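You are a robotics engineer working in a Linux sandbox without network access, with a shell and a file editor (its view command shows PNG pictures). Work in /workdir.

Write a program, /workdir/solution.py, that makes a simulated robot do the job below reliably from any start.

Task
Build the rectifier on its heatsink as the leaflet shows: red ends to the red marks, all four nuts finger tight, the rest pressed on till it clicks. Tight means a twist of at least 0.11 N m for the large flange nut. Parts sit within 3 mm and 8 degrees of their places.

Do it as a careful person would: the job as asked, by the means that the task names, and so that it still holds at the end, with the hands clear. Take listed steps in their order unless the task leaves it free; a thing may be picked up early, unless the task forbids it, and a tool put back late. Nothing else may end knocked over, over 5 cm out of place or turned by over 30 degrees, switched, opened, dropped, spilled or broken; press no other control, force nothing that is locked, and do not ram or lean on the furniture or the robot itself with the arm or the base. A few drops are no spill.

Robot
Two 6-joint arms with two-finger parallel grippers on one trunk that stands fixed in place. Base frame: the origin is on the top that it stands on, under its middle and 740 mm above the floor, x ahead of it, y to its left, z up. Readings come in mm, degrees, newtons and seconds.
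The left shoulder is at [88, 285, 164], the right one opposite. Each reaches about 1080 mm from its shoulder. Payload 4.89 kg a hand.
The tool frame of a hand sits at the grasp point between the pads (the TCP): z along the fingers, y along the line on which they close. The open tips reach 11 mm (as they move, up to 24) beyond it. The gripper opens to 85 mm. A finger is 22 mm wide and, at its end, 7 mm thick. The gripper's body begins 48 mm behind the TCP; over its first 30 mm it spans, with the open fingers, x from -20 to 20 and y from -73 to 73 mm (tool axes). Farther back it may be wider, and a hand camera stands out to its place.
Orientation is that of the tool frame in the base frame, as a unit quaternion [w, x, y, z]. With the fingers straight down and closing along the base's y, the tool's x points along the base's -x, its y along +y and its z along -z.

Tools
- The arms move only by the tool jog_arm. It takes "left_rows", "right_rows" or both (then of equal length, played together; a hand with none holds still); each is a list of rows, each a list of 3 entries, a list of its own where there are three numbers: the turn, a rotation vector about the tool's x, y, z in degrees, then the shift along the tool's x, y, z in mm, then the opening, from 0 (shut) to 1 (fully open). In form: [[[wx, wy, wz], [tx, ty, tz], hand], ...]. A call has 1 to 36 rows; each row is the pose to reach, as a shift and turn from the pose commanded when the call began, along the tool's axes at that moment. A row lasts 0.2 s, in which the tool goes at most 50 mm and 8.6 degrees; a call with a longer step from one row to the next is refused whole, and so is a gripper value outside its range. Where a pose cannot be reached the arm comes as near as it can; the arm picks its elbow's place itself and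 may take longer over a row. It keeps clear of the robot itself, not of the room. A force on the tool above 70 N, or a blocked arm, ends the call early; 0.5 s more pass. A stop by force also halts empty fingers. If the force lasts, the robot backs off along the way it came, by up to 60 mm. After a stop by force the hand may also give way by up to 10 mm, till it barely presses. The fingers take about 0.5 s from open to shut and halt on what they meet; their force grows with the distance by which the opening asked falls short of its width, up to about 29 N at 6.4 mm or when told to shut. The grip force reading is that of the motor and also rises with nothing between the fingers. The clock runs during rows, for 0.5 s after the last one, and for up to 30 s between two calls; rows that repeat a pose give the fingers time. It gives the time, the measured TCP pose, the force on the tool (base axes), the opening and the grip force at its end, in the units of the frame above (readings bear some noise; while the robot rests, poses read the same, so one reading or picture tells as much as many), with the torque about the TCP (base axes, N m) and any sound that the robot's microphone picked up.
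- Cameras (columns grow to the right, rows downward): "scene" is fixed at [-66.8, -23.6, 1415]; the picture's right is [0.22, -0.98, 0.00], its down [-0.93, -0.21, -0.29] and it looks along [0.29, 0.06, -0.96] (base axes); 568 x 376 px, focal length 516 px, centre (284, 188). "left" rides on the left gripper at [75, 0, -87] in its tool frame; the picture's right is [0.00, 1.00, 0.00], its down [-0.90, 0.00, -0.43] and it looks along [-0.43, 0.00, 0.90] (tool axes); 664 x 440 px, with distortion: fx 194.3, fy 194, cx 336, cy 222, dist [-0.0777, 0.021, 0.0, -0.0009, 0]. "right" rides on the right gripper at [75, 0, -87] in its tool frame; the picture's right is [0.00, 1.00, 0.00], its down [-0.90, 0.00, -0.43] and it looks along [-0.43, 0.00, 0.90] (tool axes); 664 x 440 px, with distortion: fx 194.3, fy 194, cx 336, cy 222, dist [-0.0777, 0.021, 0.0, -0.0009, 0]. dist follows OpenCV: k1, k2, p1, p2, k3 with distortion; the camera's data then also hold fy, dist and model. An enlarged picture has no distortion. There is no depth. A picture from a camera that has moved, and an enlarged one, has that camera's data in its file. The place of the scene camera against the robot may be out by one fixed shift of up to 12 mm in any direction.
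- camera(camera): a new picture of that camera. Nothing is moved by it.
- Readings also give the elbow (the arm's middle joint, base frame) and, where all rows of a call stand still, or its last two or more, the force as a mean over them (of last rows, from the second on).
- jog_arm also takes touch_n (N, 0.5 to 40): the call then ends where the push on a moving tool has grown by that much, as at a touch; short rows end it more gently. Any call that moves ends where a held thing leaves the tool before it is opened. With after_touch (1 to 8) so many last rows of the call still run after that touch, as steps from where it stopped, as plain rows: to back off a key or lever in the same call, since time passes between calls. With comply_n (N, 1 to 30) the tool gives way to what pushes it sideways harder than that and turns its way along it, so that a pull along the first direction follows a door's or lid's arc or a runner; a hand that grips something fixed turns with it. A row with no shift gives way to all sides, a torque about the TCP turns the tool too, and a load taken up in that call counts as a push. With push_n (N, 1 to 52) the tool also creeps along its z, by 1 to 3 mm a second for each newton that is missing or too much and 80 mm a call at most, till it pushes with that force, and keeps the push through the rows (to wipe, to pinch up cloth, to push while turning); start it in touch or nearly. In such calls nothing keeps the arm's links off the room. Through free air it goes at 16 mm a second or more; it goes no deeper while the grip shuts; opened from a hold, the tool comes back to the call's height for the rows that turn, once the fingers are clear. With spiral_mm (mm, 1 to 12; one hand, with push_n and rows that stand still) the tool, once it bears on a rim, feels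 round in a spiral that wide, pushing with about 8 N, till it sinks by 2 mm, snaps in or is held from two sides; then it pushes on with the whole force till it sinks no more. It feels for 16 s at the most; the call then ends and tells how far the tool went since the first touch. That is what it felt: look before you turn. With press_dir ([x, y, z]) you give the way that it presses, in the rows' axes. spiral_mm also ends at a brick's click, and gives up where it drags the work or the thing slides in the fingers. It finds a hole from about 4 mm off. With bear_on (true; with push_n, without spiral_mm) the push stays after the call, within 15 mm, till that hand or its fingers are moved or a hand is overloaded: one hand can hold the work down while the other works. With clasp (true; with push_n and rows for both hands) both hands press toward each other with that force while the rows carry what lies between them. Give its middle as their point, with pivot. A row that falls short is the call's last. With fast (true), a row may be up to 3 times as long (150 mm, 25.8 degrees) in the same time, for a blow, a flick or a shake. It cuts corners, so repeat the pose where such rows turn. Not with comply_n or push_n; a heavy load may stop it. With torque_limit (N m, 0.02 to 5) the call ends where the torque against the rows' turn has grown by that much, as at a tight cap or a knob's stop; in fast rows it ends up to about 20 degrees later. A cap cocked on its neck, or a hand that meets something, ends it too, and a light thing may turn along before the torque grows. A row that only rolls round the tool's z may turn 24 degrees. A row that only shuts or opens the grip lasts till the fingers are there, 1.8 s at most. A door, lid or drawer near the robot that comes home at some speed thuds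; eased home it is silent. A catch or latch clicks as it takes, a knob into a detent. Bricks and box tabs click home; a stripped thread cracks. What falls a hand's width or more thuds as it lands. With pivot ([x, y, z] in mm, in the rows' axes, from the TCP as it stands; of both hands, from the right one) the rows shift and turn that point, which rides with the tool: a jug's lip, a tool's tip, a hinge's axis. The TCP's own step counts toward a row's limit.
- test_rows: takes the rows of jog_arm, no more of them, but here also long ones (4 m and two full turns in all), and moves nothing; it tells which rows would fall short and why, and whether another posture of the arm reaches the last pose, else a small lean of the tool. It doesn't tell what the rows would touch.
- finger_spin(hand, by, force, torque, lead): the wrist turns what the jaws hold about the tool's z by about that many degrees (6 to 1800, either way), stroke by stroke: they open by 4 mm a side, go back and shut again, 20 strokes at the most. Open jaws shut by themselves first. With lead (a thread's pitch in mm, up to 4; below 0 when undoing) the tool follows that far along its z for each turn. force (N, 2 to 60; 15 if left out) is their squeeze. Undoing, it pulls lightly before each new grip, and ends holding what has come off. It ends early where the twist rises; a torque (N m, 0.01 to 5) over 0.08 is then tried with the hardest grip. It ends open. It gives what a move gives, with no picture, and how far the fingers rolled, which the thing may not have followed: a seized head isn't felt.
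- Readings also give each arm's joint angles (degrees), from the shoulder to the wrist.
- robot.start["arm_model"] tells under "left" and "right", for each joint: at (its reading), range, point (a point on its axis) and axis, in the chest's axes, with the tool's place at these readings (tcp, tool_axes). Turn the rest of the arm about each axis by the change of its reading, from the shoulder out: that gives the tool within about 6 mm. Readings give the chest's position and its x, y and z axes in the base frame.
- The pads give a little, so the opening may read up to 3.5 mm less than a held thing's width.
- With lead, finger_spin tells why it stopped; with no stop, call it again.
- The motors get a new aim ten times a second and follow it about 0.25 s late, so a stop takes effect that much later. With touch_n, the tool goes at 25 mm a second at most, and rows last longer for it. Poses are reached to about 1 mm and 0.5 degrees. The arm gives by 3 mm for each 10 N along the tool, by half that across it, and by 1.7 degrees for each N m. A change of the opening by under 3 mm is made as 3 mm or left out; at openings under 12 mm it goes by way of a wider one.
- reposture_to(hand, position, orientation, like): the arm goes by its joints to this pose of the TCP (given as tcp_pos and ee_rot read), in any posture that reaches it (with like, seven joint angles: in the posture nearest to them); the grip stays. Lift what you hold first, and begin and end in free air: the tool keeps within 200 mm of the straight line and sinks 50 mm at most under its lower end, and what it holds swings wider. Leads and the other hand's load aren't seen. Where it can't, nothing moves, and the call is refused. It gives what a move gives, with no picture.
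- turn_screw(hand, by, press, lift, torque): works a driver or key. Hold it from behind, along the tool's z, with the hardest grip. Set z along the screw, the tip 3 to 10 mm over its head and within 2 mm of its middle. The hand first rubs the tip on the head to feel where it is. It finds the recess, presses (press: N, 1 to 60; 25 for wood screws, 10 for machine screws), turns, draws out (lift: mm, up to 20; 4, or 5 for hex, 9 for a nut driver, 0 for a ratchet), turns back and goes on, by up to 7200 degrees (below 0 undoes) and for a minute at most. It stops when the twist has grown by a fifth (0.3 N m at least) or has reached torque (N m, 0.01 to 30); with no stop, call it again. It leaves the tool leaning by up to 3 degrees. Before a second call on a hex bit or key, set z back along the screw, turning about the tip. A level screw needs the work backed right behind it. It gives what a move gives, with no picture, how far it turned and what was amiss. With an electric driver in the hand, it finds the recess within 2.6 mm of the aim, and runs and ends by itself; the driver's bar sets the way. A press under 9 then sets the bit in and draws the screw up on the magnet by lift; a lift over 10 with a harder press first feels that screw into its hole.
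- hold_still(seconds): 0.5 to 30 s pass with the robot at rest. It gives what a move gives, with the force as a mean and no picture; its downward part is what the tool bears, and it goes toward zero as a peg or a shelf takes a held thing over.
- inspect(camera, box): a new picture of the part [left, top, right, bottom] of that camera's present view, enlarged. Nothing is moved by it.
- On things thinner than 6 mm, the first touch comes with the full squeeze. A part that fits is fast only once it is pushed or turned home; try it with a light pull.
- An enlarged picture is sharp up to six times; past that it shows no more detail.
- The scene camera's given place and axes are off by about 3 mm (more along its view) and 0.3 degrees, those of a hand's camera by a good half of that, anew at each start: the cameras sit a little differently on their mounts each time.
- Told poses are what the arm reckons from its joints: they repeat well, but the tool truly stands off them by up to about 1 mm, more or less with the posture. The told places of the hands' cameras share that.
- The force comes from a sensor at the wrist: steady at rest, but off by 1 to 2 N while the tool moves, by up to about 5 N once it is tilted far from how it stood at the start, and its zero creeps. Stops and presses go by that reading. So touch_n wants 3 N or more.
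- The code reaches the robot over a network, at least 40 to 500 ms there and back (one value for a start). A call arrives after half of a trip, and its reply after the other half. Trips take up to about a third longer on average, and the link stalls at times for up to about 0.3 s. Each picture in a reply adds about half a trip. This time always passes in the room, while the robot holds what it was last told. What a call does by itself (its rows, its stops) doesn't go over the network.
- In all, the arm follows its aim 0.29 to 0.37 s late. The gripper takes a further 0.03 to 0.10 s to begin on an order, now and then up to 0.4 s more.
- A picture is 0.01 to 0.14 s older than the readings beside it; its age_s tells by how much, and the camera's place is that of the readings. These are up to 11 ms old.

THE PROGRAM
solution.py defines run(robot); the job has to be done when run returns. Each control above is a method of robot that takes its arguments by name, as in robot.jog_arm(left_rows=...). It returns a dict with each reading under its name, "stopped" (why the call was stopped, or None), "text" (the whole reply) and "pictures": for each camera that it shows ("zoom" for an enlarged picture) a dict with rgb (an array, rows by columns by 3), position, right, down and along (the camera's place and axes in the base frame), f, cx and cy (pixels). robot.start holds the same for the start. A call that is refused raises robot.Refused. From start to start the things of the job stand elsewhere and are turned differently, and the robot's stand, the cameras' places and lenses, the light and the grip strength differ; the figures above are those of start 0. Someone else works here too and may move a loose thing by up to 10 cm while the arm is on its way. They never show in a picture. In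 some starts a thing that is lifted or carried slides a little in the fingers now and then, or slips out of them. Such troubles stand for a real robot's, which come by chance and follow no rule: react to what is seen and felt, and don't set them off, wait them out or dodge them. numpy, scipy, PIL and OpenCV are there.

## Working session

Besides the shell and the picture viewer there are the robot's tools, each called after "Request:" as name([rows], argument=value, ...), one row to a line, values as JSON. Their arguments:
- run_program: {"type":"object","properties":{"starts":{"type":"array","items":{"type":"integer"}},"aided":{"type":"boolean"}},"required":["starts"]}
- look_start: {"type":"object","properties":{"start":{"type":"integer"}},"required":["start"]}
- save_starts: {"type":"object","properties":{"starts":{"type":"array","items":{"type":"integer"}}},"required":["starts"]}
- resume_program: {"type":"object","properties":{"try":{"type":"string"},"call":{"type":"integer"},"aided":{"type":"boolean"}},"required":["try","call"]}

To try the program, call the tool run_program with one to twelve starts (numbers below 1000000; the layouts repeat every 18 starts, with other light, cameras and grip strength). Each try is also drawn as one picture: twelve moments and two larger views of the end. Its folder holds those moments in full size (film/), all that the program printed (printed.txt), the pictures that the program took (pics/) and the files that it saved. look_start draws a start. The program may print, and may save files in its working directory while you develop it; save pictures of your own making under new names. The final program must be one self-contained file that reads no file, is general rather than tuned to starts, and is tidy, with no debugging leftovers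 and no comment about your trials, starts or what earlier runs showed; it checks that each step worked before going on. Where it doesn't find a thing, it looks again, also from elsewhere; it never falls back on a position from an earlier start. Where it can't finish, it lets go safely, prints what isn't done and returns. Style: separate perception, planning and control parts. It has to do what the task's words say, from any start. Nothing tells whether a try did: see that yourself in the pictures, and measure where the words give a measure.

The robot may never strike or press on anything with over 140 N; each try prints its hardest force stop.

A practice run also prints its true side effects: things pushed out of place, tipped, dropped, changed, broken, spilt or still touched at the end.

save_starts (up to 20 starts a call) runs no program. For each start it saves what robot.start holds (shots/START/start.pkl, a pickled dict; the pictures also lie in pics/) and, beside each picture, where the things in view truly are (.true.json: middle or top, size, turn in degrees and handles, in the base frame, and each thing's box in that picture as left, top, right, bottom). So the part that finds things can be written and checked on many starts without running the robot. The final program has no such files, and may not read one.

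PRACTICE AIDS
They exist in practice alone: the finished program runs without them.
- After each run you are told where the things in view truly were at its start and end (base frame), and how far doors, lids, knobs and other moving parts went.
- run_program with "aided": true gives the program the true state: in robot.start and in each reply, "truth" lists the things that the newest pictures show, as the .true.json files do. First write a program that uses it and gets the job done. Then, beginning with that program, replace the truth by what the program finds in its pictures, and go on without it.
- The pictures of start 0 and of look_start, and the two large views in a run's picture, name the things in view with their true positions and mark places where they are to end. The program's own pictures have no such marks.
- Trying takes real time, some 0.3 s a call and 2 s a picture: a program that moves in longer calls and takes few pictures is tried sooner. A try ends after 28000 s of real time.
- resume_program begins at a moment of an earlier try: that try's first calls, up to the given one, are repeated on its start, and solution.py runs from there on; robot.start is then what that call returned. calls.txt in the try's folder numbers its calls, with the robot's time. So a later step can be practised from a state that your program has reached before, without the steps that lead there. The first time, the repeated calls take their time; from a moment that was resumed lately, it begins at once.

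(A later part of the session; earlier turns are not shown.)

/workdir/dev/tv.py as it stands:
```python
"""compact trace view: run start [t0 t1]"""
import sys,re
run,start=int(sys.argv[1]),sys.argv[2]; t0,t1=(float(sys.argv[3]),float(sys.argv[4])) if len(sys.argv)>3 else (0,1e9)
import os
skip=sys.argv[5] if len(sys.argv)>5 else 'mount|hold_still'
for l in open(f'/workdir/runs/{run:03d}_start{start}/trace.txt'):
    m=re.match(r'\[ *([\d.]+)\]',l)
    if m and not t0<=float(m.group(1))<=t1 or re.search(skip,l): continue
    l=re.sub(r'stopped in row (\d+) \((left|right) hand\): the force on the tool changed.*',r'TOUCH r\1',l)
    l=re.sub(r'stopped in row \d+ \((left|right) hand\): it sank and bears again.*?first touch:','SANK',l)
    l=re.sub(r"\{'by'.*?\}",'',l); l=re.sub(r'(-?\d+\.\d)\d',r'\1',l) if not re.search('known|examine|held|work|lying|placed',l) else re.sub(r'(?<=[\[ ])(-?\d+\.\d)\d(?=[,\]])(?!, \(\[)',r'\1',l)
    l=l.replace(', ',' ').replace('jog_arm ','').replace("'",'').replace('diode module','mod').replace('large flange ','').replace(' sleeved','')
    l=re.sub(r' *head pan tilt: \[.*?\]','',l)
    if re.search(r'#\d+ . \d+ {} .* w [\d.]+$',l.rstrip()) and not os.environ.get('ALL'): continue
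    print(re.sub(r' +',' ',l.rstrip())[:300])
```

```bash
cd /workdir; cat src/34_moves.py; cat dev/build.py dev/trace.py dev/nuts.py dev/h_fault.py
```

```text
GREATEST_LEAN = 52.0
LEAST_ROOM, LEAST_GAP = 6.0, 2.0
SPIN_ROLLS = (0, 50, 100, 150)


class Hold:
    """A way to hold a part: the tool's pose in the part's frame."""

    def __init__(self, kind, grip, tool, cost=0.0):
        self.kind, self.grip, self.tool, self.cost = kind, grip, tool, cost
        self.load = load_spheres(kind.shape, inverse(tool))
        self.tips = apply(tool, [(x, y * (grip.width / 2 + 12), tip_reach(grip.width) - back)
                                 for x, back in PAD_CORNERS for y in (-1, 1)])

    def tip_height(self, where):
        """How far the finger tips are above the level that the part rests on."""
        return apply(where, self.tips)[:, 2].min() - apply(where, self.kind.shape.hull)[:, 2].min()


PAD_CORNERS = ((-11, 3.4), (-8.4, 0), (8.4, 0), (11, 3.4))


def grip_rotation(grip, sign, slant):
    """The tool's orientation in a part's frame, slanted about the closing line."""
    closing = sign * grip.axis
    return np.array([np.cross(grip.up, closing), closing, -grip.up]).T @ turn(Y * slant)


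@functools.lru_cache(maxsize=None)
def holds(kind, grip, sign, slant):
    """The holds of one orientation in which the pads cover enough and nothing else touches."""
    rotation, found = grip_rotation(grip, sign, slant), []
    across, _, along = ((grip.patch - grip.middle) @ rotation).T
    hand = hand_shape(math.ceil(grip.width + 1))
    for shift in (0, -4, 4, -8, 8):
        for depth in along.max() + 0.05 - np.arange(0, 16, 1.5):
            cover = np.mean((np.abs(across - shift) < 10.5) & (along < depth))
            tool = pose(grip.middle + rotation @ (shift, 0, depth - tip_reach(grip.width)), rotation)
            if cover > grip.cover and shape_gap(hand, tool, kind.shape, np.eye(4), 1.0) > 0:
                found.append(Hold(kind, grip, tool, 3 * (1 - cover) + abs(shift) / 8))
    return sorted(found, key=lambda hold: hold.cost)


def settled(kind, up):
    """The direction that points up once a part, let go on the bench, has tipped over to rest."""
    planes = ConvexHull(kind.shape.hull - kind.shape.centroid).equations
    for _ in range(12):
        up = -planes[np.argmax(planes[:, :3] @ up / planes[:, 3]), :3]
    return up


def release_up(kind, lie, up):
    """The direction, from a lie toward another direction, from which a part still tips safely
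    into that lie. To let it go like that spares the hand a steep lean."""
    axis, tilt = unit(np.cross(lie, up)), 0
    while tilt < 70 and abs(settled(kind, turn(axis * (tilt + 5)) @ lie)[2] - lie[2]) < 0.3:
        tilt += 5
    return turn(axis * max(0.0, tilt - max(10, tilt / 4))) @ lie


class Move:
    """One arm takes a thing in a hold and brings it to a goal, while the other is parked."""

    def __init__(self, side, parking, hold, opening, goal, cost, final):
        self.side, self.parking, self.hold, self.opening = side, parking, hold, opening
        self.goal, self.cost, self.final = goal, cost, final


class Planner:
    """Chooses arms, holds and spots. `active` is the side that is out, `posture` its posture."""

    def __init__(self, bench, linkages, active, posture):
        self.bench, self.linkages, self.active, self.posture = bench, linkages, active, posture
        self.room = known_room(bench)
        self.parked = {(side, k): np.vstack(linkages[other_side(side)].spheres(parking))
                       for side in linkages for k, parking in enumerate(PARKING)}

    def direct(self, thing, step):
        """The move that takes a thing straight to its place, or None."""
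        return self._best_move(thing, self._places(step), step)

    def righting(self, thing):
        """A move that leaves a tumbled thing upright, or else on its side, or None."""
        kind, up = thing.kind, thing.pose[2, :3]
        for lie in sorted(kind.ups, key=lambda lie: -lie[2]):
            if lie[2] > up[2] + 0.5 and angle_between(lie, up) < 125:
                move = self._best_move(thing, self._spots(thing, release_up(kind, lie, up)))
                if move:
                    return move
        return None

    def relay(self, thing, step):
        """A move that rights a thing, or sets it down where it can be righted or taken to its place."""
        lie = nearest_lie(thing.kind, thing.pose)
        follow = functools.partial(self.direct, step=step) if lie is Z else self.righting
        return self.righting(thing) or self._best_move(thing, self._spots(thing, lie), follow=follow)

    def clear_away(self, thing):
        """A neighbour of a thing that can't be taken, and a move that takes it out of the way."""
        neighbours = [(shape_gap(thing.kind.shape, thing.pose, kind.shape, other.pose, 60), other)
                      for kind in KINDS if kind.grips for other in self.bench.known(kind) if other is not thing]
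        for distance, other in sorted(neighbours, key=lambda pair: pair[0]):
            move = distance < 60 and self._best_move(other, self._spots(other, nearest_lie(other.kind, other.pose)))
            if move:
                return other, move
        return None, None

    def unload(self, side, parking, hold, where):
        """The pose on the bench in which to let go of a part that is held at a pose: at rest on a
        free spot if that can be done, else there as it hangs, else straight below."""
        thing, obstacles = Thing(hold.kind, where), self.bench.obstacles()
        for up in (nearest_lie(hold.kind, where), -hold.tool[:3, 2]):
            for _, goal in sorted(self._spots(thing, up, 0), key=lambda goal: goal[0] + gap(goal[1], where)[1] / 40):
                if self._station(side, parking, hold, goal, obstacles)[0] < math.inf:
                    return goal
        return shifted(where, -Z * thing.hull[:, 2].min())

    def working_pose(self, side, parking, step, height, opening):
        """The best pose with the finger tips at a height over the place of a step."""
        grip, place = Grip(X, opening, (0, 0, 0), 0, 0), self.bench.place(step)
        options = []
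        for yaw in range(0, 360, 180 if step.kind is SENSOR else 30):
            tool = pose((0, 0, height + tip_reach(opening)), pointing_down(yaw + 90))
            cost, _ = self._station(side, parking, Hold(step.kind, grip, tool), place, self.bench.obstacles(), (0,))
            roll = self.linkages[side].posture(place @ tool)[5] if cost < math.inf else 0
            options.append((cost, abs(roll), yaw, place @ tool))
        cost, *_, tool = min(options)
        if cost == math.inf:
            raise Setback("there is no room to work on it")
        return tool

    def _places(self, step):
        """The poses that the part may have in its place."""
        period = 30 if step.kind.round else step.kind.period
        return [(0.0, self.bench.place(step) @ pose(rotation=turn(Z * yaw))) for yaw in range(0, 360, period)]

    def _spots(self, thing, up, least_way=60):
        """Free poses on the bench, each with a cost: best in the middle and not far away."""
        bench, shape, spots = self.bench, thing.kind.shape, []
        cells = bench.cells[(bench.looks > 0) & (bench.odds == 1)]
        way = np.linalg.norm(cells[:, :2] - thing.middle[:2], axis=1)
        costs = np.linalg.norm((cells[:, :2] - (350, 0)) / (60, 150), axis=1) + way / 200
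        taken = np.vstack([apply(where, other.points)[::5, :2] for other, where in bench.obstacles(thing)])
        for k in np.argsort(costs):
            if (way[k] >= least_way and all(np.linalg.norm(cells[k] - spot) > 60 for _, spot in spots)
                    and np.linalg.norm(taken - cells[k, :2], axis=1).min() > shape.radius * 0.8 + 30
                    and not self._under_leaflet(cells[k])):
                spots.append((costs[k], cells[k]))
            if len(spots) == 6:
                break
        return [(cost, resting(thing.kind, up, yaw, spot)) for cost, spot in spots for yaw in range(0, 360, 45)]

    def _under_leaflet(self, point):
        return self.room.clearance(np.r_[point + 30 * Z, 0][None]) < 30

    def _best_move(self, thing, goals, step=None, follow=None):
        """The cheapest move of a thing to one of the goals (cost, pose). With a step, the goals
        are its places. `follow` plans a next move, which has to be possible from the goal."""
        obstacles, best = self.bench.obstacles(thing), None
        take = functools.lru_cache(maxsize=None)(
            lambda side, parking, hold: self._station(side, parking, hold, thing.pose, obstacles))
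        follows = functools.lru_cache(maxsize=None)(
            lambda number: self._follows(thing, goals[number][1], follow))
        options = self._options(thing, goals, step)
        for parking in range(len(PARKING)):
            for least, side, orientation, number in options:
                if best and least > best.cost - 0.2 or not best and follows.cache_info().misses > 5:
                    break
                goal = goals[number][1]
                for hold in self._usable(holds(*orientation), thing.pose, goal, step):
                    cost, opening = take(side, parking, hold)
                    cost += least + hold.cost
                    if cost < (best.cost if best else math.inf):
                        cost += self._station(side, parking, hold, goal, obstacles, (10, 6), step)[0]
                    if cost < (best.cost if best else math.inf) and (not follow or follows(number)):
                        best = Move(side, parking, hold, opening, goal, cost, step is not None)
            if best:
                break
        return best

    @staticmethod
    def _follows(thing, where, follow):
        there, thing.pose = thing.pose, where
        move = follow(thing)
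        thing.pose = there
        return move is not None

    @staticmethod
    def _usable(candidates, start, goal, step):
        """The best hold of each sideways shift that keeps the tips off what the part rests on.
        Where it is only set down on the bench, they may touch that a little before it does."""
        best, least = {}, 1.8 if step else -2.0
        for hold in candidates:
            shift = round((hold.tool[:3, 3] - hold.grip.middle) @ hold.tool[:3, 0])
            if shift not in best and hold.tip_height(start) > 1.8 and hold.tip_height(goal) > least:
                best[shift] = hold
        return [hold for shift, hold in best.items() if not (shift and step and step.kind.round)]

    def _options(self, thing, goals, step):
        """(least cost, side, orientation of the hold, number of the goal), cheapest first."""
        kind, options = thing.kind, []
        for (rank, grip), sign in itertools.product(enumerate(kind.grips), (1, -1)):
            for slant in (0,) if step else range(-180, 180, 15):
                rotation = grip_rotation(grip, sign, slant)
                orientation = (kind, grip, sign, slant)
                starts = self._rough_costs(thing.pose, grip, rotation, True)
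                for number, (cost, goal) in enumerate(goals if starts else ()):
                    ends = self._rough_costs(goal, grip, rotation, False)
                    options += [(cost + starts[side] + ends[side] + (rank // 6 if kind.round else rank),
                                 side, orientation, number) for side in starts if side in ends]
        return sorted(options, key=lambda option: option[0])

    def _rough_costs(self, where, grip, rotation, first):
        """For the arms that can reach a grip: the cost of leaning, of rolling and of getting there."""
        rotation = where[:3, :3] @ rotation
        if -rotation[2, 2] < math.cos(math.radians(GREATEST_LEAN)) or abs(rotation[2, 1]) > 0.72:
            return {}
        lean = angle_between(rotation[:, 2], -Z)
        tool = pose(apply(where, grip.middle) - 18 * rotation[:, 2], rotation)
        costs = {}
        for side, linkage in self.linkages.items():
            posture = linkage.posture(tool)
            if linkage.allows(posture):
                costs[side] = lean / 8 + (posture[5] / 130) ** 2
                if first:
                    costs[side] += abs(posture[5] - self.posture[5]) / 150 if side == self.active else 2.0
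                    costs[side] += 3 * max(0.0, -rotation[2, 0])
        return costs

    def _station(self, side, parking, hold, where, obstacles, plays=(16, 11, 7), step=None):
        """The cost of taking or leaving a part at a pose (inf where that can't be done), and the
        opening to do it with: the part's width and the greatest play that there is room for."""
        tool, linkage = where @ hold.tool, self.linkages[side]
        empty = Space(linkage, self.room, self.parked[side, parking])
        loaded = Space(linkage, self.room, self.parked[side, parking], hold.load)
        posture = linkage.posture(tool)
        room = empty.clearance(posture, False)
        if room > LEAST_ROOM:
            room = min(room, empty.clearance(linkage.posture(empty.hover(tool, -tool[:3, 2], 60)), False),
                       loaded.clearance(linkage.posture(loaded.hover(tool, Z, 40)), False))
        mishaps = self.bench.mishaps_near(side, tool)
        if room <= LEAST_ROOM or mishaps > 1:
            return math.inf, None
        cost = 5 * ramp(room, 22, LEAST_ROOM) ** 2 + 5 * mishaps
        if step and step.fastening == "screw":
            sweep = min(empty.clearance(np.r_[posture[:5], roll * linkage.mirror[1]], False) for roll in SPIN_ROLLS)
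            cost += 12 * ramp(sweep, 20, -10)
        options = [(math.inf, None)]
        for rank, play in enumerate(plays):
            opening = min(FULL_OPENING, round(hold.grip.width + play))
            hand = hand_shape(opening)
            nearest = min(apply(tool, hand.hull[hand.hull[:, 2] < -10])[:, 2].min() - 4,
                          *(shape_gap(hand, tool, shape, there, 7.0) for shape, there in obstacles))
            if nearest > LEAST_GAP:
                options.append((cost + 0.7 * rank + 4 * ramp(nearest, 6, LEAST_GAP) * (not step), opening))
            if nearest > (LEAST_GAP if step else 6):
                break
        return min(options)


def other_side(side):
    return "left" if side == "right" else "right"


import glob,sys
src=''.join(open(f).read() for f in sorted(glob.glob('/workdir/src/*.py')))
for extra in sys.argv[1:]: src+='\n\n'+open(extra).read()
src=src.rstrip()+'\n'
compile(src,'solution.py','exec')
open('/workdir/solution.py','w').write(src)
print(len(src.split('\n')),'lines')
# ---- development tracing
import pickle, time, traceback, builtins
np.set_printoptions(precision=2,suppress=True,linewidth=200)
LOG=[]; TRUTH=[None]; TRACE=open('trace.txt','w'); CLOCK=[0.0]
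T0=[time.time()]
class Watchdog(Exception): pass
def tr(*a):
    if time.time()-T0[0]>3000: T0[0]+=600; raise Watchdog('real time is up')
    TRACE.write(f'[{CLOCK[0]:6.1f}] '+' '.join(str(x) for x in a)+'\n'); TRACE.flush()
def print(*a):
    tr('PRINT',*a)
    if not str(a[0]).endswith(': done'): builtins.print(f'[{CLOCK[0]:.0f}]',' '.join(str(x) for x in a)[:130])
def f2(a): return np.round(np.asarray(a,float),2).tolist()
def vid(view): return getattr(view,'number',None)
_view=Arm._view
def _v(self,picture):
    v=_view(self,picture); v.number=len(LOG)
    LOG.append(dict(tag='',arm=self.side,clock=CLOCK[0],view=dict(jpg=cv2.imencode('.jpg',v.rgb[...,::-1],[1,96,cv2.IMWRITE_JPEG_SAMPLING_FACTOR,cv2.IMWRITE_JPEG_SAMPLING_FACTOR_444])[1],told=v.told,focal=v.focal,centre=v.centre,distortion=v.distortion,tool=v.tool,opening=v.opening,mount=v.mount),calls=[],truth=TRUTH[0]))
    return v
Arm._view=_v
_call=Arm.call; NCALL=[0]
def _c(self,name,**a):
    r=_call(self,name,**a); NCALL[0]+=1
    if 'clock' in r: CLOCK[0]=r['clock']
    TRUTH[0]=r.get('truth')
    if name not in ('camera','inspect'):
        extra=[l[:160] for l in r['text'].split('\n') if l.strip() and not l.startswith(('clock','left_','right_','chest')) and 'joints allow' not in l and 'head pan' not in l and not (r['stopped'] and r['stopped'] in l)]
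        opts={k:v for k,v in a.items() if 'rows' not in k and k!='hand'}
        if opts or extra or r['stopped'] or VERBOSE:
            s=self.side; tr(f'  #{NCALL[0]}',name,s[0],len(a.get(s+'_rows',[])),opts,r[s+'_tcp_pos'],'F',r[s+'_wrist_force'],'w',r[s+'_grip_width'],(r['stopped'] or '')[:90],*extra)
    return r
Arm.call=_c; VERBOSE=False
def kname(x): return x.name if isinstance(x,Kind) else ('T',x.kind.name,x.pose.copy(),x.quality) if isinstance(x,Thing) else x
def note(view,name,**d):
    e=LOG[view.number]; e['tag']+=name+' '; e['calls'].append((name,d))
def diff(a,b,shape,axes=np.eye(3)): return f2(axes.T@(apply(a,shape.middle)-apply(b,shape.middle))),f2(axes.T@turn_vector(a[:3,:3]@b[:3,:3].T))
def wrapf(name,after):
    f=globals()[name]
    def g(*a,**k):
        r=f(*a,**k); after(r,*a,**k); return r
    globals()[name]=g
wrapf('fit_mount',lambda r,vs:([note(v,'pads') for v in vs],tr(' mount',vid(vs[0]),f2(r.pose[:3,3]),f2(turn_vector(r.pose)),round(r.share,2))))
wrapf('examine',lambda r,v,t,ks,tu,sp,fx:(note(v,'examine',kind=t.kind.name,start=t.pose.copy(),pose=r.pose if r else None,spheres=sp.astype('f4')),tr(' examine',vid(v),t.kind.name,f2(t.middle),r and (round(r.quality,2),diff(r.pose,t.pose,t.kind.shape),'up',f2(r.pose[2,:3])))))
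wrapf('find_stray',lambda r,ss:([note(s.view,'stray',kind=s.kind.name,H=s.bench.heatsink,done=s.bench.done,pose=r and r.pose,spheres=s.spheres.astype('f4'),spot=s.spot,reach=s.reach) for s in ss],tr(' SEARCH',[vid(s.view) for s in ss],ss[0].kind.name,f2(ss[0].spot),r and (f2(r.middle),'up',f2(r.pose[2,:3])))))
_si=Search.__init__
def _s(self,view,spheres,bench,kind,spot,reach): _si(self,view,spheres,bench,kind,spot,reach); self.spheres,self.spot,self.reach=spheres,spot,reach
Search.__init__=_s
wrapf('fit_lying',lambda r,v,t,w:(note(v,'lying',kind=t.kind.name,start=t.pose.copy(),pose=r.pose),tr(' lying',vid(v),round(r.share,2),diff(r.pose,t.pose,t.kind.shape))))
wrapf('fit_held',lambda r,v,k,h:(note(v,'held',kind=k.name,start=v.tool@h,pose=r.pose),tr(' held',vid(v),round(r.share,2),diff(r.pose,v.tool@h,k.shape,v.tool[:3,:3]))))
wrapf('fit_work',lambda r,v,d,H,c,dist:(note(v,'work',done=d,start=H,pose=r.pose),tr(' work',vid(v),round(r.share,2),r.count,diff(r.pose,H,HEATSINK),f2(r.pose[:3,3]))))
wrapf('fit_placed',lambda r,v,k,p,o:(note(v,'placed',kind=k.name,start=p,pose=r.pose),tr(' placed',vid(v),round(r.share,2),diff(r.pose,p,k.shape))))
def wrapm(cls,name,before=None,after=None):
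    f=getattr(cls,name)
    def g(self,*a,**k):
        if before: before(self,*a,**k)
        r=f(self,*a,**k)
        if after: after(self,r,*a,**k)
        return r
    setattr(cls,name,g)
def things(b): return ' '.join(f"{t.kind.name.split()[0 if 'sleeved' in t.kind.name else -1][:4]}{t.quality:.2f}@{t.middle[0]:.0f},{t.middle[1]:.0f}"+(f't{angle_between(t.pose[:3,2],Z):.0f}' if t.pose[2,2]<.99 else '') for t in b.loose)
def _plan(self,r,low,high,tiles):
    first=len(LOG)-1-len(tiles); LOG[first]['tag']+='plan '; LOG[first]['calls'].append(('plan',dict(low=low,high=high,n=1+len(tiles),spheres=self.crew.spheres().astype('f4'),H=self.bench and self.bench.heatsink,done=self.bench and self.bench.done)))
    tr('plan view',first,self.arm.side,f2(self.arm.tool[:3,3]),round(heading(-self.arm.tool[:3,0])),low.round(),high.round(),len(tiles))
wrapm(Job,'plan_view',after=_plan)
wrapm(Job,'take_in',after=lambda s,r,*a:tr(' known',things(s.bench),'leaflet',s.bench.leaflet is not None and f2(s.bench.leaflet[:2,3]),'unseen',round(((s.bench.looks<=0)*s.bench.odds).sum()/s.bench.odds.sum(),2)))
wrapm(Job,'choose',after=lambda s,r,t,st:tr('move',st.name,r[0].kind.name,f2(r[0].middle),r[1].side,'park',r[1].parking,'grip',r[0].kind.grips.index(r[1].hold.grip),'open',r[1].opening,'cost',round(r[1].cost,1),'lean',round(angle_between((r[0].pose@r[1].hold.tool)[:3,2],-Z)),'final' if r[1].final else f2(r[1].goal[:3,3])))
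STATES={}
def _state(s,step):
    b=s.bench; STATES[NCALL[0]]=dict(H=b.heatsink,leaflet=b.leaflet,done=b.done,looks=b.looks.copy(),loose=[(t.kind.name,t.pose,t.quality,t.stray) for t in b.loose],lost={k.name:v for k,v in b.lost.items()},mounts={k:(a.mount,a.calibrated) for k,a in s.crew.arms.items()},side=s.arm.side,parking=s.crew.parking)
    tr(f'== attempt {step.name} after call {NCALL[0]}')
wrapm(Job,'attempt',before=_state)
RESUME=None; HOOK=None
def run(robot):
    try:
        if RESUME:
            if 'left' not in robot.start.get('pictures',{}) or 'right' not in robot.start['pictures']:
                robot.start['pictures']={c:robot.camera(camera=c)['pictures'][c] for c in ('left','right')}; NCALL[0]+=2
            st=pickle.loads(RESUME); NCALL[0]+=st['call']; job=Job(robot); b=job.bench=Bench(st['H']); K={k.name:k for k in KINDS}
            b.leaflet=st['leaflet']; b.leaflet_finder.best=lambda:st['leaflet']; b.done=st['done']; b.looks[:]=st['looks']; b.loose=[Thing(K[k],*r) for k,*r in st['loose']]; b.lost={K[k]:v for k,v in st.get('lost',{}).items()}
            for k,(m,c) in st['mounts'].items(): job.crew.arms[k].mount,job.crew.arms[k].mount_share=m,0.9*c
            job.crew.arm=job.crew.arms[st['side']]; job.crew.parking=st['parking']; job.planner()
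            job.find_heatsink=job.survey=lambda:True
        else: job=Job(robot)
        if HOOK: HOOK(job)
        else: job.run()
    except Exception:
        tr(traceback.format_exc()); builtins.print(traceback.format_exc()[-700:])
    finally:
        pickle.dump(LOG,open('log.pkl','wb')); pickle.dump(STATES,open('states.pkl','wb'))
import re,glob,sys,numpy as np
for f in sorted(glob.glob('/workdir/runs/0*/trace.txt')):
    if not int(sys.argv[1])<=int(f.split('/')[3][:3])<=int(sys.argv[2]): continue
    p=None;out=[];H=None
    for l in open(f):
        m=re.search(r'\} (\[.*?\]) F (\[.*?\])',l)
        if ']  work ' in l: H=eval(l[l.rindex('['):])
        if "'push_n': 4.0" in l: p=np.array(eval(m.group(1))); sp=[]; side=l.split('jog_arm ')[1][0]; tot=0
        if 'finger_spin' in l and p is not None:
            sp.append(np.array(eval(m.group(1)))-p); tot+=float(re.search(r'rolled: ([-\d.]+)',l).group(1))
            if 'torque asked' in l: out.append(f"{side} {np.mean(sp,0)[:2].round(1).tolist()} dz{sp[-1][2]:.1f} r{tot:.0f}")
    if out: print(f.split('/')[3],'Hz',H[2],' | '.join(out))
def HOOK(job):
    install=job.install; seen=set(); rng=np.random.default_rng(int(abs(job.arm.tool[1,3])*1000+job.arm.lens.rgb.sum()%1000))
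    def faulty(step,variant):
        if step.name in seen or step.name in SKIP: return install(step,variant)
        seen.add(step.name); arm,b=job.arm,job.bench; over=rng.random()<WORK
        for k in range(60):
            spot=rng.uniform(-1,1,2)*(95,60) if over else rng.uniform((-220,-150),(220,60))
            if not over and abs(spot[0])<130+step.kind.shape.radius/2 and abs(spot[1])<95+step.kind.shape.radius/2: continue
            lean=0 if over else rng.uniform(25,50); ax=turn(Z*rng.uniform(0,360))@X
            R=turn(ax*lean)@arm.load[:3,:3]
            goal=pose(apply(b.heatsink,np.r_[spot,-30])-R@step.kind.shape.middle,R)
            try: job.crew.go_over(goal@arm.hold.tool); break
            except Setback: pass
        tr('DROP',step.name,'over work' if over else 'bench',f2(arm.load[:3,3])); arm.open_to(FULL_OPENING); arm.set_opening(0); arm.move(shifted(arm.aim,Z*20),5)
    job.install=faulty
    def tighten(travel):
        job.progress.fast=True; job.arm.open_to(23); job.crew.back_out(60)
    job.tighten=tighten
    job.run()
WORK=0.3; SKIP=()
```

```bash
cd /workdir; python3 dev/nuts.py 31 31; for d in runs/031_*; do echo "== $d $(tail -1 $d/trace.txt | cut -c1-80)"; grep PRINT $d/trace.txt | grep -v ": done"; done; ls runs/031_start126
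```

```text
031_start126 Hz 46.24 l [-0.1, -0.6] dz-8.8 r1989 | l [0.1, 0.2] dz-7.3 r1979 | l [-0.1, -0.9] dz-8.6 r1979 | l [-0.0, 0.4] dz-5.4 r1989
031_start127 Hz 46.09 l [0.0, -0.1] dz-7.7 r1991 | l [-0.5, 0.7] dz-8.6 r1972 | l [-0.8, 0.9] dz-5.5 r1985 | l [-0.6, 0.6] dz-8.5 r1970
031_start128 Hz 46.43 r [0.7, -0.4] dz-8.6 r1964 | r [1.1, 0.1] dz-9.1 r1968 | l [0.1, 0.4] dz-4.1 r1994 | l [0.2, -0.5] dz-7.7 r1994
031_start129 Hz 45.41 r [-0.5, -0.4] dz-8.0 r2002 | r [0.8, -0.4] dz-6.0 r2002 | r [0.8, -0.6] dz-9.2 r2002 | l [-0.4, -0.4] dz-6.9 r2002
031_start130 Hz 46.31 l [-0.8, -0.0] dz-9.0 r2000 | l [-0.8, 0.5] dz-8.1 r1984 | l [-0.6, 0.3] dz-8.1 r2015 | l [-0.2, -0.2] dz-8.4 r1990
031_start131 Hz 46.29 r [-0.3, -0.3] dz-6.9 r2021 | r [-0.6, -0.0] dz-7.0 r2014 | r [-1.6, 0.2] dz-5.0 r1957 | r [-0.8, -0.4] dz-8.7 r1967
031_start132 Hz 46.46 l [0.1, -0.3] dz-5.8 r2000 | l [0.3, 0.2] dz-6.7 r2001 | l [-0.3, -0.7] dz-8.4 r1964 | l [-0.3, -0.1] dz-8.0 r2000
031_start133 Hz 45.37 r [-0.9, -0.2] dz-7.5 r2013 | r [-0.7, 0.0] dz-7.9 r2013 | l [-0.3, -0.4] dz-7.2 r1979 | l [0.4, 0.8] dz-6.9 r2003
031_start136 Hz 46.02 r [-0.9, -0.2] dz-7.8 r2020 | r [0.1, 0.1] dz-9.1 r1997 | r [-0.5, -0.0] dz-6.2 r1998 | r [0.1, -0.2] dz-8.6 r1978
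031_start140 Hz 46.3 r [-0.2, -0.2] dz-8.9 r1975 | r [0.5, -0.0] dz-9.1 r1975 | r [-0.1, 0.2] dz-8.2 r2016 | r [1.0, -0.1] dz-9.4 r1985
031_start142 Hz 45.24 l [-0.7, 0.0] dz-8.4 r1984 | l [-0.3, -0.0] dz-7.2 r2000 | l [-0.4, -0.1] dz-9.0 r1974 | l [-0.2, 0.3] dz-6.9 r1984
031_start160 Hz 46.24 l [-0.2, -0.1] dz-7.0 r1991 | l [-0.1, 0.3] dz-8.5 r1973 | l [-0.4, -0.2] dz-8.6 r2005 | l [0.0, -0.3] dz-8.9 r2009
== runs/031_start126 [1150.6] PRINT current sensor: done
[  99.7] PRINT second diode module: the spot for the part is not free
[ 834.3] PRINT nut 4: the large flange nut has moved
[1032.5] PRINT terminal boot: the part has left the fingers
[1079.3] PRINT terminal boot: the part has left the fingers
== runs/031_start127 [1029.7] PRINT current sensor: done
[ 217.4] PRINT red link: the part has left the fingers
[ 266.1] PRINT black link: the part has left the fingers
== runs/031_start128 [1089.1] PRINT current sensor: done
[ 234.5] PRINT red link: the red sleeved link has moved
[ 266.2] PRINT red link: the red sleeved link has slid in the fingers
[ 316.1] PRINT black link: the part has left the fingers
== runs/031_start129 [1162.4] PRINT current sensor: done
[ 187.3] PRINT thermal switch: the thermal switch has moved
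[ 303.2] PRINT black link: it does not go over the studs
== runs/031_start130 [ 994.0] PRINT current sensor: done
[  85.1] PRINT second diode module: the spot for the part is not free
[ 152.9] PRINT snubber capacitor: the part has left the fingers
== runs/031_start131 [1194.6] PRINT current sensor: done
[ 141.8] PRINT snubber capacitor: the part has left the fingers
[ 265.4] PRINT red link: it does not go over the studs
== runs/031_start132 [ 998.8] PRINT current sensor: done
[ 209.8] PRINT black link: the part has left the fingers
== runs/031_start133 [1086.2] PRINT current sensor: done
== runs/031_start136 [1025.1] PRINT current sensor: done
[  77.6] PRINT second diode module: the left arm fell short of its pose
== runs/031_start140 [ 892.7] PRINT current sensor: done
== runs/031_start142 [1080.2] PRINT current sensor: done
== runs/031_start160 [1219.0] PRINT current sensor: done
calls.txt
film
film.png
log.pkl
pics
printed.txt
solution.py
states.pkl
trace.txt
```

```bash
cd /workdir; python3 dev/tv.py 031 126 50 150 | cut -c1-230; echo; python3 dev/tv.py 031 136 50 110 | cut -c1-230
```

```text
[ 51.0] held 25 0.78 ([-0.5 -0.0 0.1] [0.0 0.5 0.0])
[ 57.3] work 26 0.95 867 ([-1.4 -0.7 0.5] [0.0 -0.0 0.1]) [314.5 125.5 46.3]
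[ 57.3] held 27 0.79 ([-0.0 -0.0 -0.0] [0.0 0.1 0.0])
[ 59.1] held 28 0.79 ([0.0 0.0 -0.1] [0.0 -0.1 -0.0])
[ 59.1] work 28 0.9 583 ([0.0 -0.1 0.1] [0.0 -0.0 0.0]) [314.5 125.3 46.4]
[ 69.4] #54 r 3 {push_n: 28.0 spiral_mm: 3} [313.4 88.7 77.0] F [0.6 0.4 1.4] w 34.0 SANK [-0.5 -0.7 -1.1] heard: snap
[ 72.0] PRINT first mod: done
[ 72.0] == attempt second mod after call 56
[ 72.0] move second mod mod [187.2 391.2 18.2] right park 0 grip 2 open 50 cost 12.3 lean 15 [316.7 306.2 -0.1]
[ 78.7] examine 29 mod [187.2 391.2 18.2] (0.8 ([-0.5 -1.5 0.2] [0.1 0.1 0.2]) up [-0.0 -0.0 1.0])
[ 78.7] move second mod mod [186.7 389.6 18.4] right park 0 grip 2 open 50 cost 11.8 lean 15 [316.7 306.2 -0.1]
[ 82.5] lying 30 0.79 ([0.1 -0.0 -0.1] [0.0 0.0 -0.0])
[ 86.0] #63 r 6 {touch_n: 7.0} [199.5 375.0 28.5] F [-0.1 0.2 0.1] w 50.4
[ 90.8] held 31 0.65 ([0.8 -0.0 12.0] [0.7 26.7 0.2])
[ 99.7] #70 r 15 {touch_n: 4.0} [303.4 292.6 60.7] F [-0.4 -0.6 -1.3] w 34.4 TOUCH r9
[ 99.7] PRINT second mod: the spot for the part is not free
[ 99.7] held 32 0.66 ([0.4 -0.0 -0.5] [0.2 0.0 0.1])
[ 110.0] #74 r 14 {touch_n: 4.0} [434.8 -54.5 30.2] F [-1.1 -2.0 -2.6] w 34.0 TOUCH r14
[ 112.8] == attempt second mod after call 76
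[ 116.9] plan view 33 right [272.1 244.3 389.0] 0 [ -5. -172.] [578. 607.] 9
[ 116.9] known sens0.88@211,-70 swit0.73@364,-161 red0.83@390,456t9 capa0.84@120,-245 boot0.92@242,-121 nut0.91@408,-212 nut0.92@113,137 modu0.95@455,-34 blac0.87@451,250 rest0.80@442,376 nut0.91@376,-82 nut0.91@422,71 leaflet [52
[ 116.9] move second mod mod [455.2 -34.3 18.0] right park 0 grip 0 open 50 cost 1.5 lean 0 final
[ 127.6] examine 43 mod [455.2 -34.3 18.0] (0.83 ([-0.7 -0.1 0.2] [-0.1 0.0 0.1]) up [-0.0 0.0 1.0])
[ 127.6] move second mod mod [454.5 -34.4 18.2] right park 0 grip 0 open 50 cost 1.0 lean 0 final
[ 129.6] lying 44 0.8 ([-0.3 0.0 0.0] [0.0 -0.0 0.0])
[ 133.2] #93 r 6 {touch_n: 7.0} [454.2 -33.9 31.2] F [0.6 -0.1 0.6] w 50.4
[ 136.7] held 45 0.7 ([-0.5 -0.0 -0.2] [-0.0 -0.2 0.0])
[ 142.8] work 46 0.84 1392 ([0.6 -0.8 -0.2] [0.0 0.0 -0.0]) [315.1 124.5 46.2]
[ 142.8] held 47 0.76 ([-0.0 0.0 0.0] [-0.0 0.2 -0.0])
[ 144.8] held 48 0.79 ([-0.0 0.0 -0.0] [-0.0 -0.1 0.0])
[ 144.8] work 48 0.82 952 ([-0.1 0.0 0.0] [0.0 0.0 0.0]) [314.9 124.6 46.2]

[ 50.6] held 25 0.78 ([0.1 -0.0 0.3] [0.1 0.7 -0.0])
[ 53.0] work 26 0.95 854 ([-0.4 -0.4 0.1] [0.0 -0.0 0.0]) [314.5 25.2 45.6]
[ 53.0] held 27 0.77 ([0.0 0.0 0.0] [-0.0 0.0 -0.0])
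[ 54.9] held 28 0.8 ([0.0 0.0 -0.1] [-0.0 -0.1 -0.0])
[ 54.9] work 28 0.95 571 ([0.0 0.0 0.0] [0.0 -0.0 -0.0]) [314.6 25.3 45.7]
[ 65.5] #52 r 3 {push_n: 28.0 spiral_mm: 3} [314.1 -11.5 77.2] F [1.2 0.8 0.1] w 34.1 SANK [-0.9 -1.1 -1.3] heard: snap
[ 68.2] PRINT first mod: done
[ 68.2] == attempt second mod after call 54
[ 68.2] move second mod mod [388.6 433.1 18.2] left park 0 grip 0 open 50 cost 2.1 lean 0 final
[ 77.6] PRINT second mod: the left arm fell short of its pose
[ 77.6] == attempt second mod after call 56
[ 77.6] move second mod mod [388.6 433.1 18.2] left park 0 grip 2 open 50 cost 2.1 lean 0 final
[ 89.1] examine 32 mod [388.6 433.1 18.2] (0.83 ([0.2 -1.2 -0.2] [-0.0 -0.0 -0.0]) up [-0.0 0.0 1.0])
[ 89.1] move second mod mod [388.9 431.8 17.9] left park 0 grip 2 open 50 cost 2.1 lean 0 final
[ 91.5] lying 33 0.77 ([0.2 0.2 -0.1] [-0.0 0.0 -0.0])
[ 95.2] #72 l 6 {touch_n: 7.0} [405.3 432.8 30.4] F [-0.1 -0.3 1.8] w 50.4
[ 98.8] held 34 0.8 ([0.3 -0.0 0.0] [-0.1 0.7 0.1])
[ 102.8] work 35 0.85 1426 ([-0.3 -0.9 -0.1] [-0.0 -0.0 -0.0]) [314.3 24.3 45.5]
[ 102.8] held 36 0.81 ([0.0 -0.0 0.0] [-0.0 0.0 0.0])
[ 105.0] held 37 0.81 ([0.0 0.0 -0.1] [0.0 -0.0 0.0])
[ 105.0] work 37 0.8 1269 ([-0.0 0.1 0.0] [-0.0 0.0 -0.0]) [314.2 24.5 45.5]
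```

View /workdir/runs/031_start126/film.png

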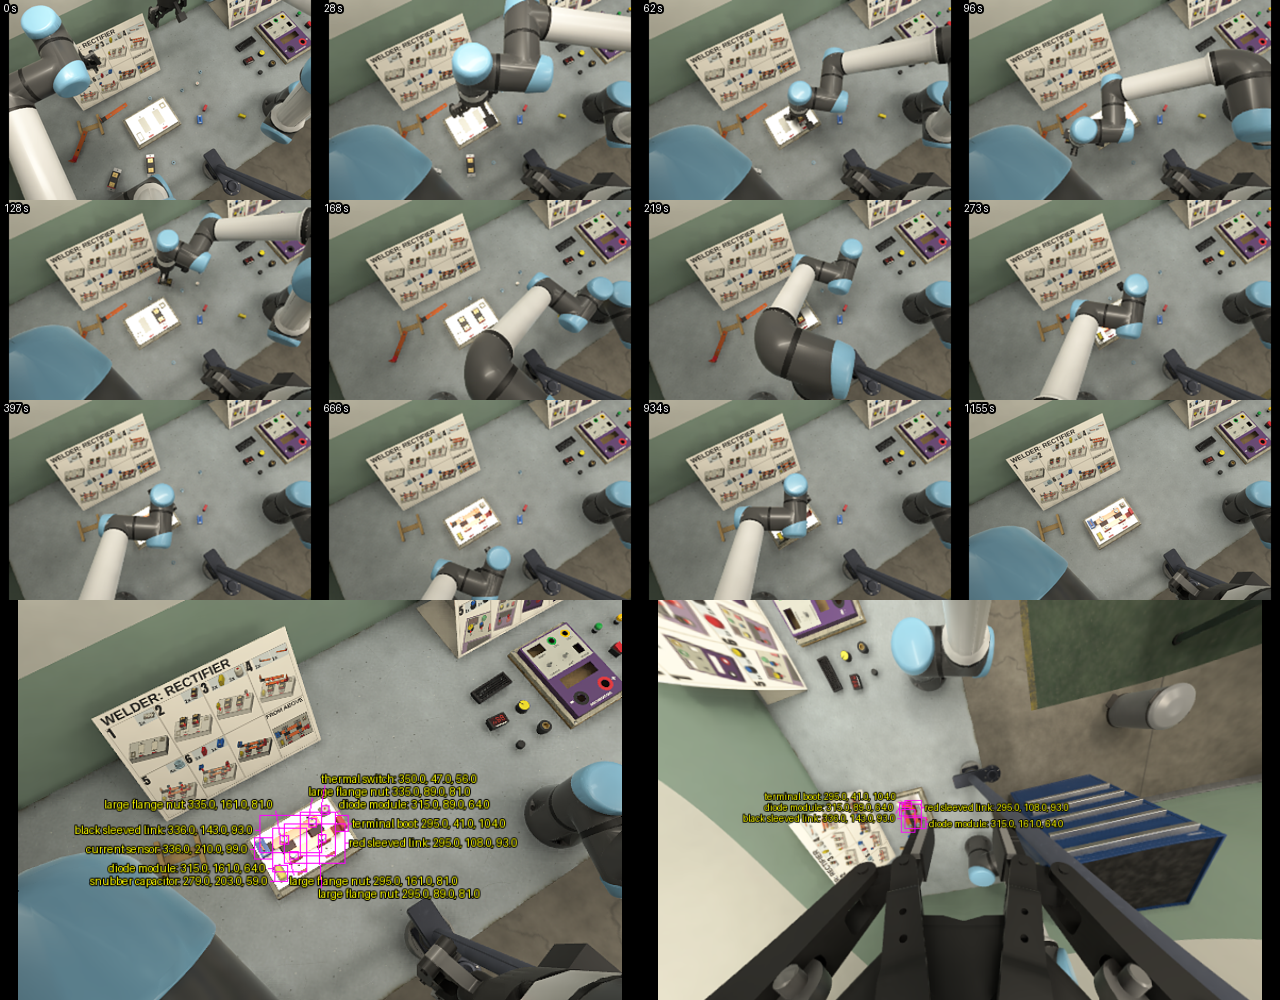

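```bash
cd /workdir; sed -n 52,62p runs/031_start136/calls.txt | cut -c1-420; grep -n "77.6\]\|#5[5-9] " runs/031_start136/trace.txt | cut -c1-400; cat runs/031_start136/printed.txt | cut -c1-200; cat dev/res.py
```

```text
52 65.5 s jog_arm
53 66.9 s jog_arm
54 68.2 s jog_arm
55 72.4 s jog_arm
56 77.6 s jog_arm
57 78.8 s jog_arm
58 80.1 s jog_arm
59 81.4 s hold_still
60 81.6 s inspect
61 83.1 s jog_arm
62 84.3 s hold_still
24:[  77.6] PRINT second diode module: the left arm fell short of its pose
25:[  77.6] == attempt second diode module after call 56
26:[  77.6] move second diode module diode module [388.69, 433.12, 18.21] left park 0 grip 2 open 50 cost 2.1 lean 0 final
27:[  81.4]   #59 hold_still l 0 {'seconds': 0.5} [405.0, 433.4, 90.3] F [-0.1, 0.4, 1.1] w 44.5 
[78] second diode module: the left arm fell short of its pose
"""build solution.py for resuming: run start call [hookfile]"""
import sys,pickle,subprocess,glob
run,start,call=int(sys.argv[1]),sys.argv[2],int(sys.argv[3])
st=pickle.load(open(glob.glob(f'/workdir/runs/{run:03d}_start{start}*/states.pkl')[0],'rb'))[call]; st['call']=call
open('/workdir/dev/_resume.py','w').write(f'RESUME={pickle.dumps(st)!r}\n')
subprocess.run(['python3','/workdir/dev/build.py','/workdir/dev/trace.py','/workdir/dev/_resume.py']+sys.argv[4:])
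```

```bash
cd /workdir; python3 dev/tv.py 031 129 265 345 | cut -c1-230; echo; python3 dev/tv.py 031 131 230 300 | cut -c1-230
```

```text
[ 269.5] #148 r 10 {touch_n: 4.0} [294.4 -160.3 116.2] F [0.5 -0.8 0.1] w 2.9 TOUCH r10
[ 272.8] work 58 0.65 2341 ([-0.0 0.1 0.0] [0.0 0.0 0.0]) [314.0 -74.9 45.3]
[ 272.8] placed 58 0.84 ([0.2 -0.1 0.8] [-0.2 -0.1 -0.0])
[ 272.8] PRINT red link: done
[ 272.8] == attempt black link after call 151
[ 272.8] move black link black link [447.1 286.9 21.1] right park 0 grip 0 open 19 cost 0.8 lean 0 final
[ 278.6] examine 59 black link [447.1 286.9 21.1] (0.78 ([1.7 0.3 -0.0] [-0.0 0.1 0.0]) up [0.0 0.0 1.0])
[ 278.6] move black link black link [448.9 287.2 21.0] right park 0 grip 0 open 19 cost 0.3 lean 0 final
[ 282.6] lying 60 0.91 ([0.2 0.4 -0.7] [-0.1 -0.1 -0.0])
[ 287.2] #158 r 7 {touch_n: 7.0} [384.4 272.2 44.4] F [0.7 -0.3 -0.1] w 18.9
[ 290.5] held 61 0.85 ([0.1 0.0 0.4] [-0.1 0.1 -0.0])
[ 295.8] work 62 0.71 2288 ([0.2 -0.3 0.5] [-0.0 0.1 -0.0]) [314.2 -75.2 45.8]
[ 295.8] held 63 0.71 ([0.8 0.3 1.1] [-0.0 1.3 0.1])
[ 299.0] held 64 0.75 ([-0.3 0.1 0.6] [-0.2 0.1 -0.1])
[ 299.0] work 64 0.69 875 ([0.0 0.1 -0.2] [-0.0 0.0 0.0]) [314.3 -75.0 45.5]
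[ 303.2] #168 r 10 {touch_n: 4.0} [334.4 10.0 129.9] F [0.0 -0.4 -1.4] w 2.9 TOUCH r5
[ 303.2] PRINT black link: it does not go over the studs
[ 303.2] held 65 0.8 ([-0.2 -0.1 0.8] [-0.1 -0.5 -0.0])
[ 312.5] #172 r 15 {touch_n: 4.0} [253.8 191.1 48.3] F [0.6 -0.4 1.1] w 2.9 TOUCH r15
[ 315.8] == attempt black link after call 174
[ 315.8] move black link black link [253.8 124.5 20.4] right park 0 grip 0 open 19 cost 0.4 lean 0 final
[ 317.9] examine 66 black link [253.8 124.5 20.4] (0.79 ([0.8 -0.9 0.0] [-0.0 -0.0 0.1]) up [-0.0 -0.0 1.0])
[ 317.9] move black link black link [254.7 123.5 20.5] right park 0 grip 0 open 19 cost 0.4 lean 0 final
[ 320.6] lying 67 0.92 ([-0.1 0.0 0.1] [0.1 0.0 0.1])
[ 325.3] #180 r 7 {touch_n: 7.0} [254.1 190.2 44.5] F [0.0 -0.5 -0.6] w 18.9
[ 328.6] held 68 0.91 ([-0.6 0.1 0.3] [0.0 -0.1 0.0])
[ 332.2] work 69 0.71 2287 ([-0.1 -0.0 -0.1] [-0.0 0.1 -0.0]) [314.2 -75.0 45.4]
[ 332.2] held 70 0.91 ([-0.1 -0.0 0.2] [0.0 0.0 0.0])
[ 335.5] held 71 0.87 ([-0.0 0.0 -0.0] [0.0 0.0 0.0])
[ 335.5] work 71 0.68 859 ([0.1 -0.0 0.0] [-0.0 0.0 0.0]) [314.3 -75.0 45.5]
[ 341.1] #190 r 10 {touch_n: 4.0} [333.6 10.1 116.7] F [0.1 -0.5 0.6] w 2.9 TOUCH r10
[ 344.7] work 72 0.58 1650 ([-0.0 -0.3 -0.0] [-0.0 -0.0 -0.1]) [314.3 -75.3 45.5]
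[ 344.7] placed 72 0.76 ([-0.6 -0.0 0.4] [0.0 -0.3 0.2])
[ 344.7] PRINT black link: done
[ 344.7] == attempt nut 1 after call 193
[ 344.7] move nut 1 nut [494.6 -157.1 5.5] right park 0 grip 1 open 31 cost 0.2 lean 0 final

[ 240.4] #157 r 3 {push_n: 28.0 spiral_mm: 3} [350.5 46.7 79.7] F [0.3 0.6 1.0] w 16.0 SANK [0.3 -1.8 -1.2] heard: snap
[ 243.1] PRINT thermal switch: done
[ 243.1] == attempt red link after call 159
[ 243.1] move red link red link [151.1 122.7 21.1] right park 0 grip 1 open 40 cost 1.3 lean 0 final
[ 246.0] examine 83 red link [151.1 122.7 21.1] (0.9 ([-1.2 -2.1 0.1] [0.3 0.0 0.0]) up [-0.0 0.0 1.0])
[ 246.0] move red link red link [149.9 120.5 21.3] right park 0 grip 1 open 40 cost 1.5 lean 0 final
[ 250.3] lying 84 0.91 ([-0.3 -0.6 0.7] [-0.1 -0.1 0.0])
[ 254.1] #166 r 5 {touch_n: 7.0} [151.4 53.4 28.0] F [0.4 0.2 0.1] w 40.3
[ 256.8] held 85 0.81 ([0.2 -0.1 0.0] [-0.0 -0.0 0.0])
[ 259.0] work 86 0.79 813 ([0.4 -0.4 0.1] [0.0 -0.0 -0.1]) [315.3 125.1 46.7]
[ 259.0] held 87 0.81 ([0.1 -0.0 -0.1] [-0.0 0.0 0.0])
[ 261.5] held 88 0.84 ([-0.0 0.0 -0.0] [-0.0 -0.0 -0.0])
[ 261.5] work 88 0.84 649 ([-0.1 -0.0 0.1] [-0.0 0.0 -0.0]) [315.1 125.1 46.9]
[ 265.4] #176 r 10 {touch_n: 4.0} [294.9 40.7 110.0] F [0.2 0.9 -0.1] w 23.9 TOUCH r5
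[ 265.4] PRINT red link: it does not go over the studs
[ 265.4] held 89 0.87 ([-0.0 -0.0 -0.3] [0.0 -0.4 0.0])
[ 274.4] #180 r 15 {touch_n: 4.0} [357.7 -239.8 28.1] F [0.0 -0.2 1.0] w 23.9 TOUCH r15
[ 277.2] == attempt red link after call 182
[ 277.2] move red link red link [357.0 -173.9 20.9] right park 0 grip 0 open 19 cost 0.8 lean 0 final
[ 280.9] examine 90 red link [357.0 -173.9 20.9] (0.82 ([1.1 1.0 0.3] [0.1 -0.0 0.1]) up [-0.0 0.0 1.0])
[ 280.9] move red link red link [358.1 -172.8 21.2] right park 0 grip 0 open 19 cost 0.2 lean 0 final
[ 283.7] lying 91 0.92 ([-0.6 0.0 0.5] [-0.2 -0.3 -0.1])
[ 287.8] #188 r 7 {touch_n: 7.0} [357.0 -239.1 45.4] F [-0.3 0.9 0.3] w 19.3
[ 290.8] held 92 0.92 ([0.0 0.1 -0.0] [0.2 -0.2 0.2])
[ 294.9] work 93 0.77 1895 ([0.4 0.1 -0.4] [0.0 -0.0 0.1]) [315.5 125.2 46.5]
[ 294.9] held 94 0.9 ([0.1 0.0 -0.0] [0.2 -0.1 0.0])
[ 297.4] held 95 0.91 ([0.0 0.0 -0.0] [0.0 -0.0 -0.0])
[ 297.4] work 95 0.77 1640 ([0.0 0.0 0.0] [-0.0 0.0 -0.0]) [315.6 125.2 46.5]
```

```bash
cd /workdir; ls; ls v | head -80; ls dev | tr '\n' ' '; grep -rl "link" dev/*.py | head -30; ls runs | head -30
```

```text
dev
pics
runs
shots
solution.py
src
start0
v
a.png
all0.png
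all1.png
b.png
s3_58.png
s3_61.png
_resume.py base.py bound.pkl bound2.pkl build.py c1.py c2.py cache_0.pkl cache_1.pkl cache_10.pkl cache_11.pkl cache_12.pkl cache_13.pkl cache_14.pkl cache_15.pkl cache_16.pkl cache_17.pkl cache_2.pkl cache_3.pkl cache_4.pkl cache_5.pkl cache_6.pkl cache_7.pkl cache_8.pkl cache_9.pkl cols.pkl e1.py e2.py e3.py e4.py e5.py e6.py ed.py exp.py fit1.pkl g1.py h_drop.py h_fault.py h_nut.py h_side.py lib.py m1.py ml.py mont.py nuts.py p1.py p2.py p3.py p4.py p5.py p6.py p7.py p8.py q1.py q2.py q3.py q4.py q5.py q6.py q7.py q8.py res.py s1.py s2.py s3.py s4.py s5.py s6.py slides.py sv.py t1.py t2.py t3.py t4.py t5.py t6.py t7.py t8.py trace.py truth.py tv.py x1.py x1b.py dev/_resume.py
dev/c2.py
dev/exp.py
dev/h_drop.py
dev/p5.py
dev/q4.py
dev/s3.py
dev/t3.py
dev/t8.py
dev/truth.py
dev/x1.py
dev/x1b.py
002_start4
003_start4
004_start4
005_start1
007_start1
008_start19
009_start1
010_start1
011_start1
012_start1
013_start1
014_start1
015_start36
015_start37
015_start38
015_start39
015_start40
015_start41
016_start42
016_start43
016_start44
016_start45
016_start46
016_start47
016_start48
016_start49
016_start50
016_start51
016_start52
016_start53
```

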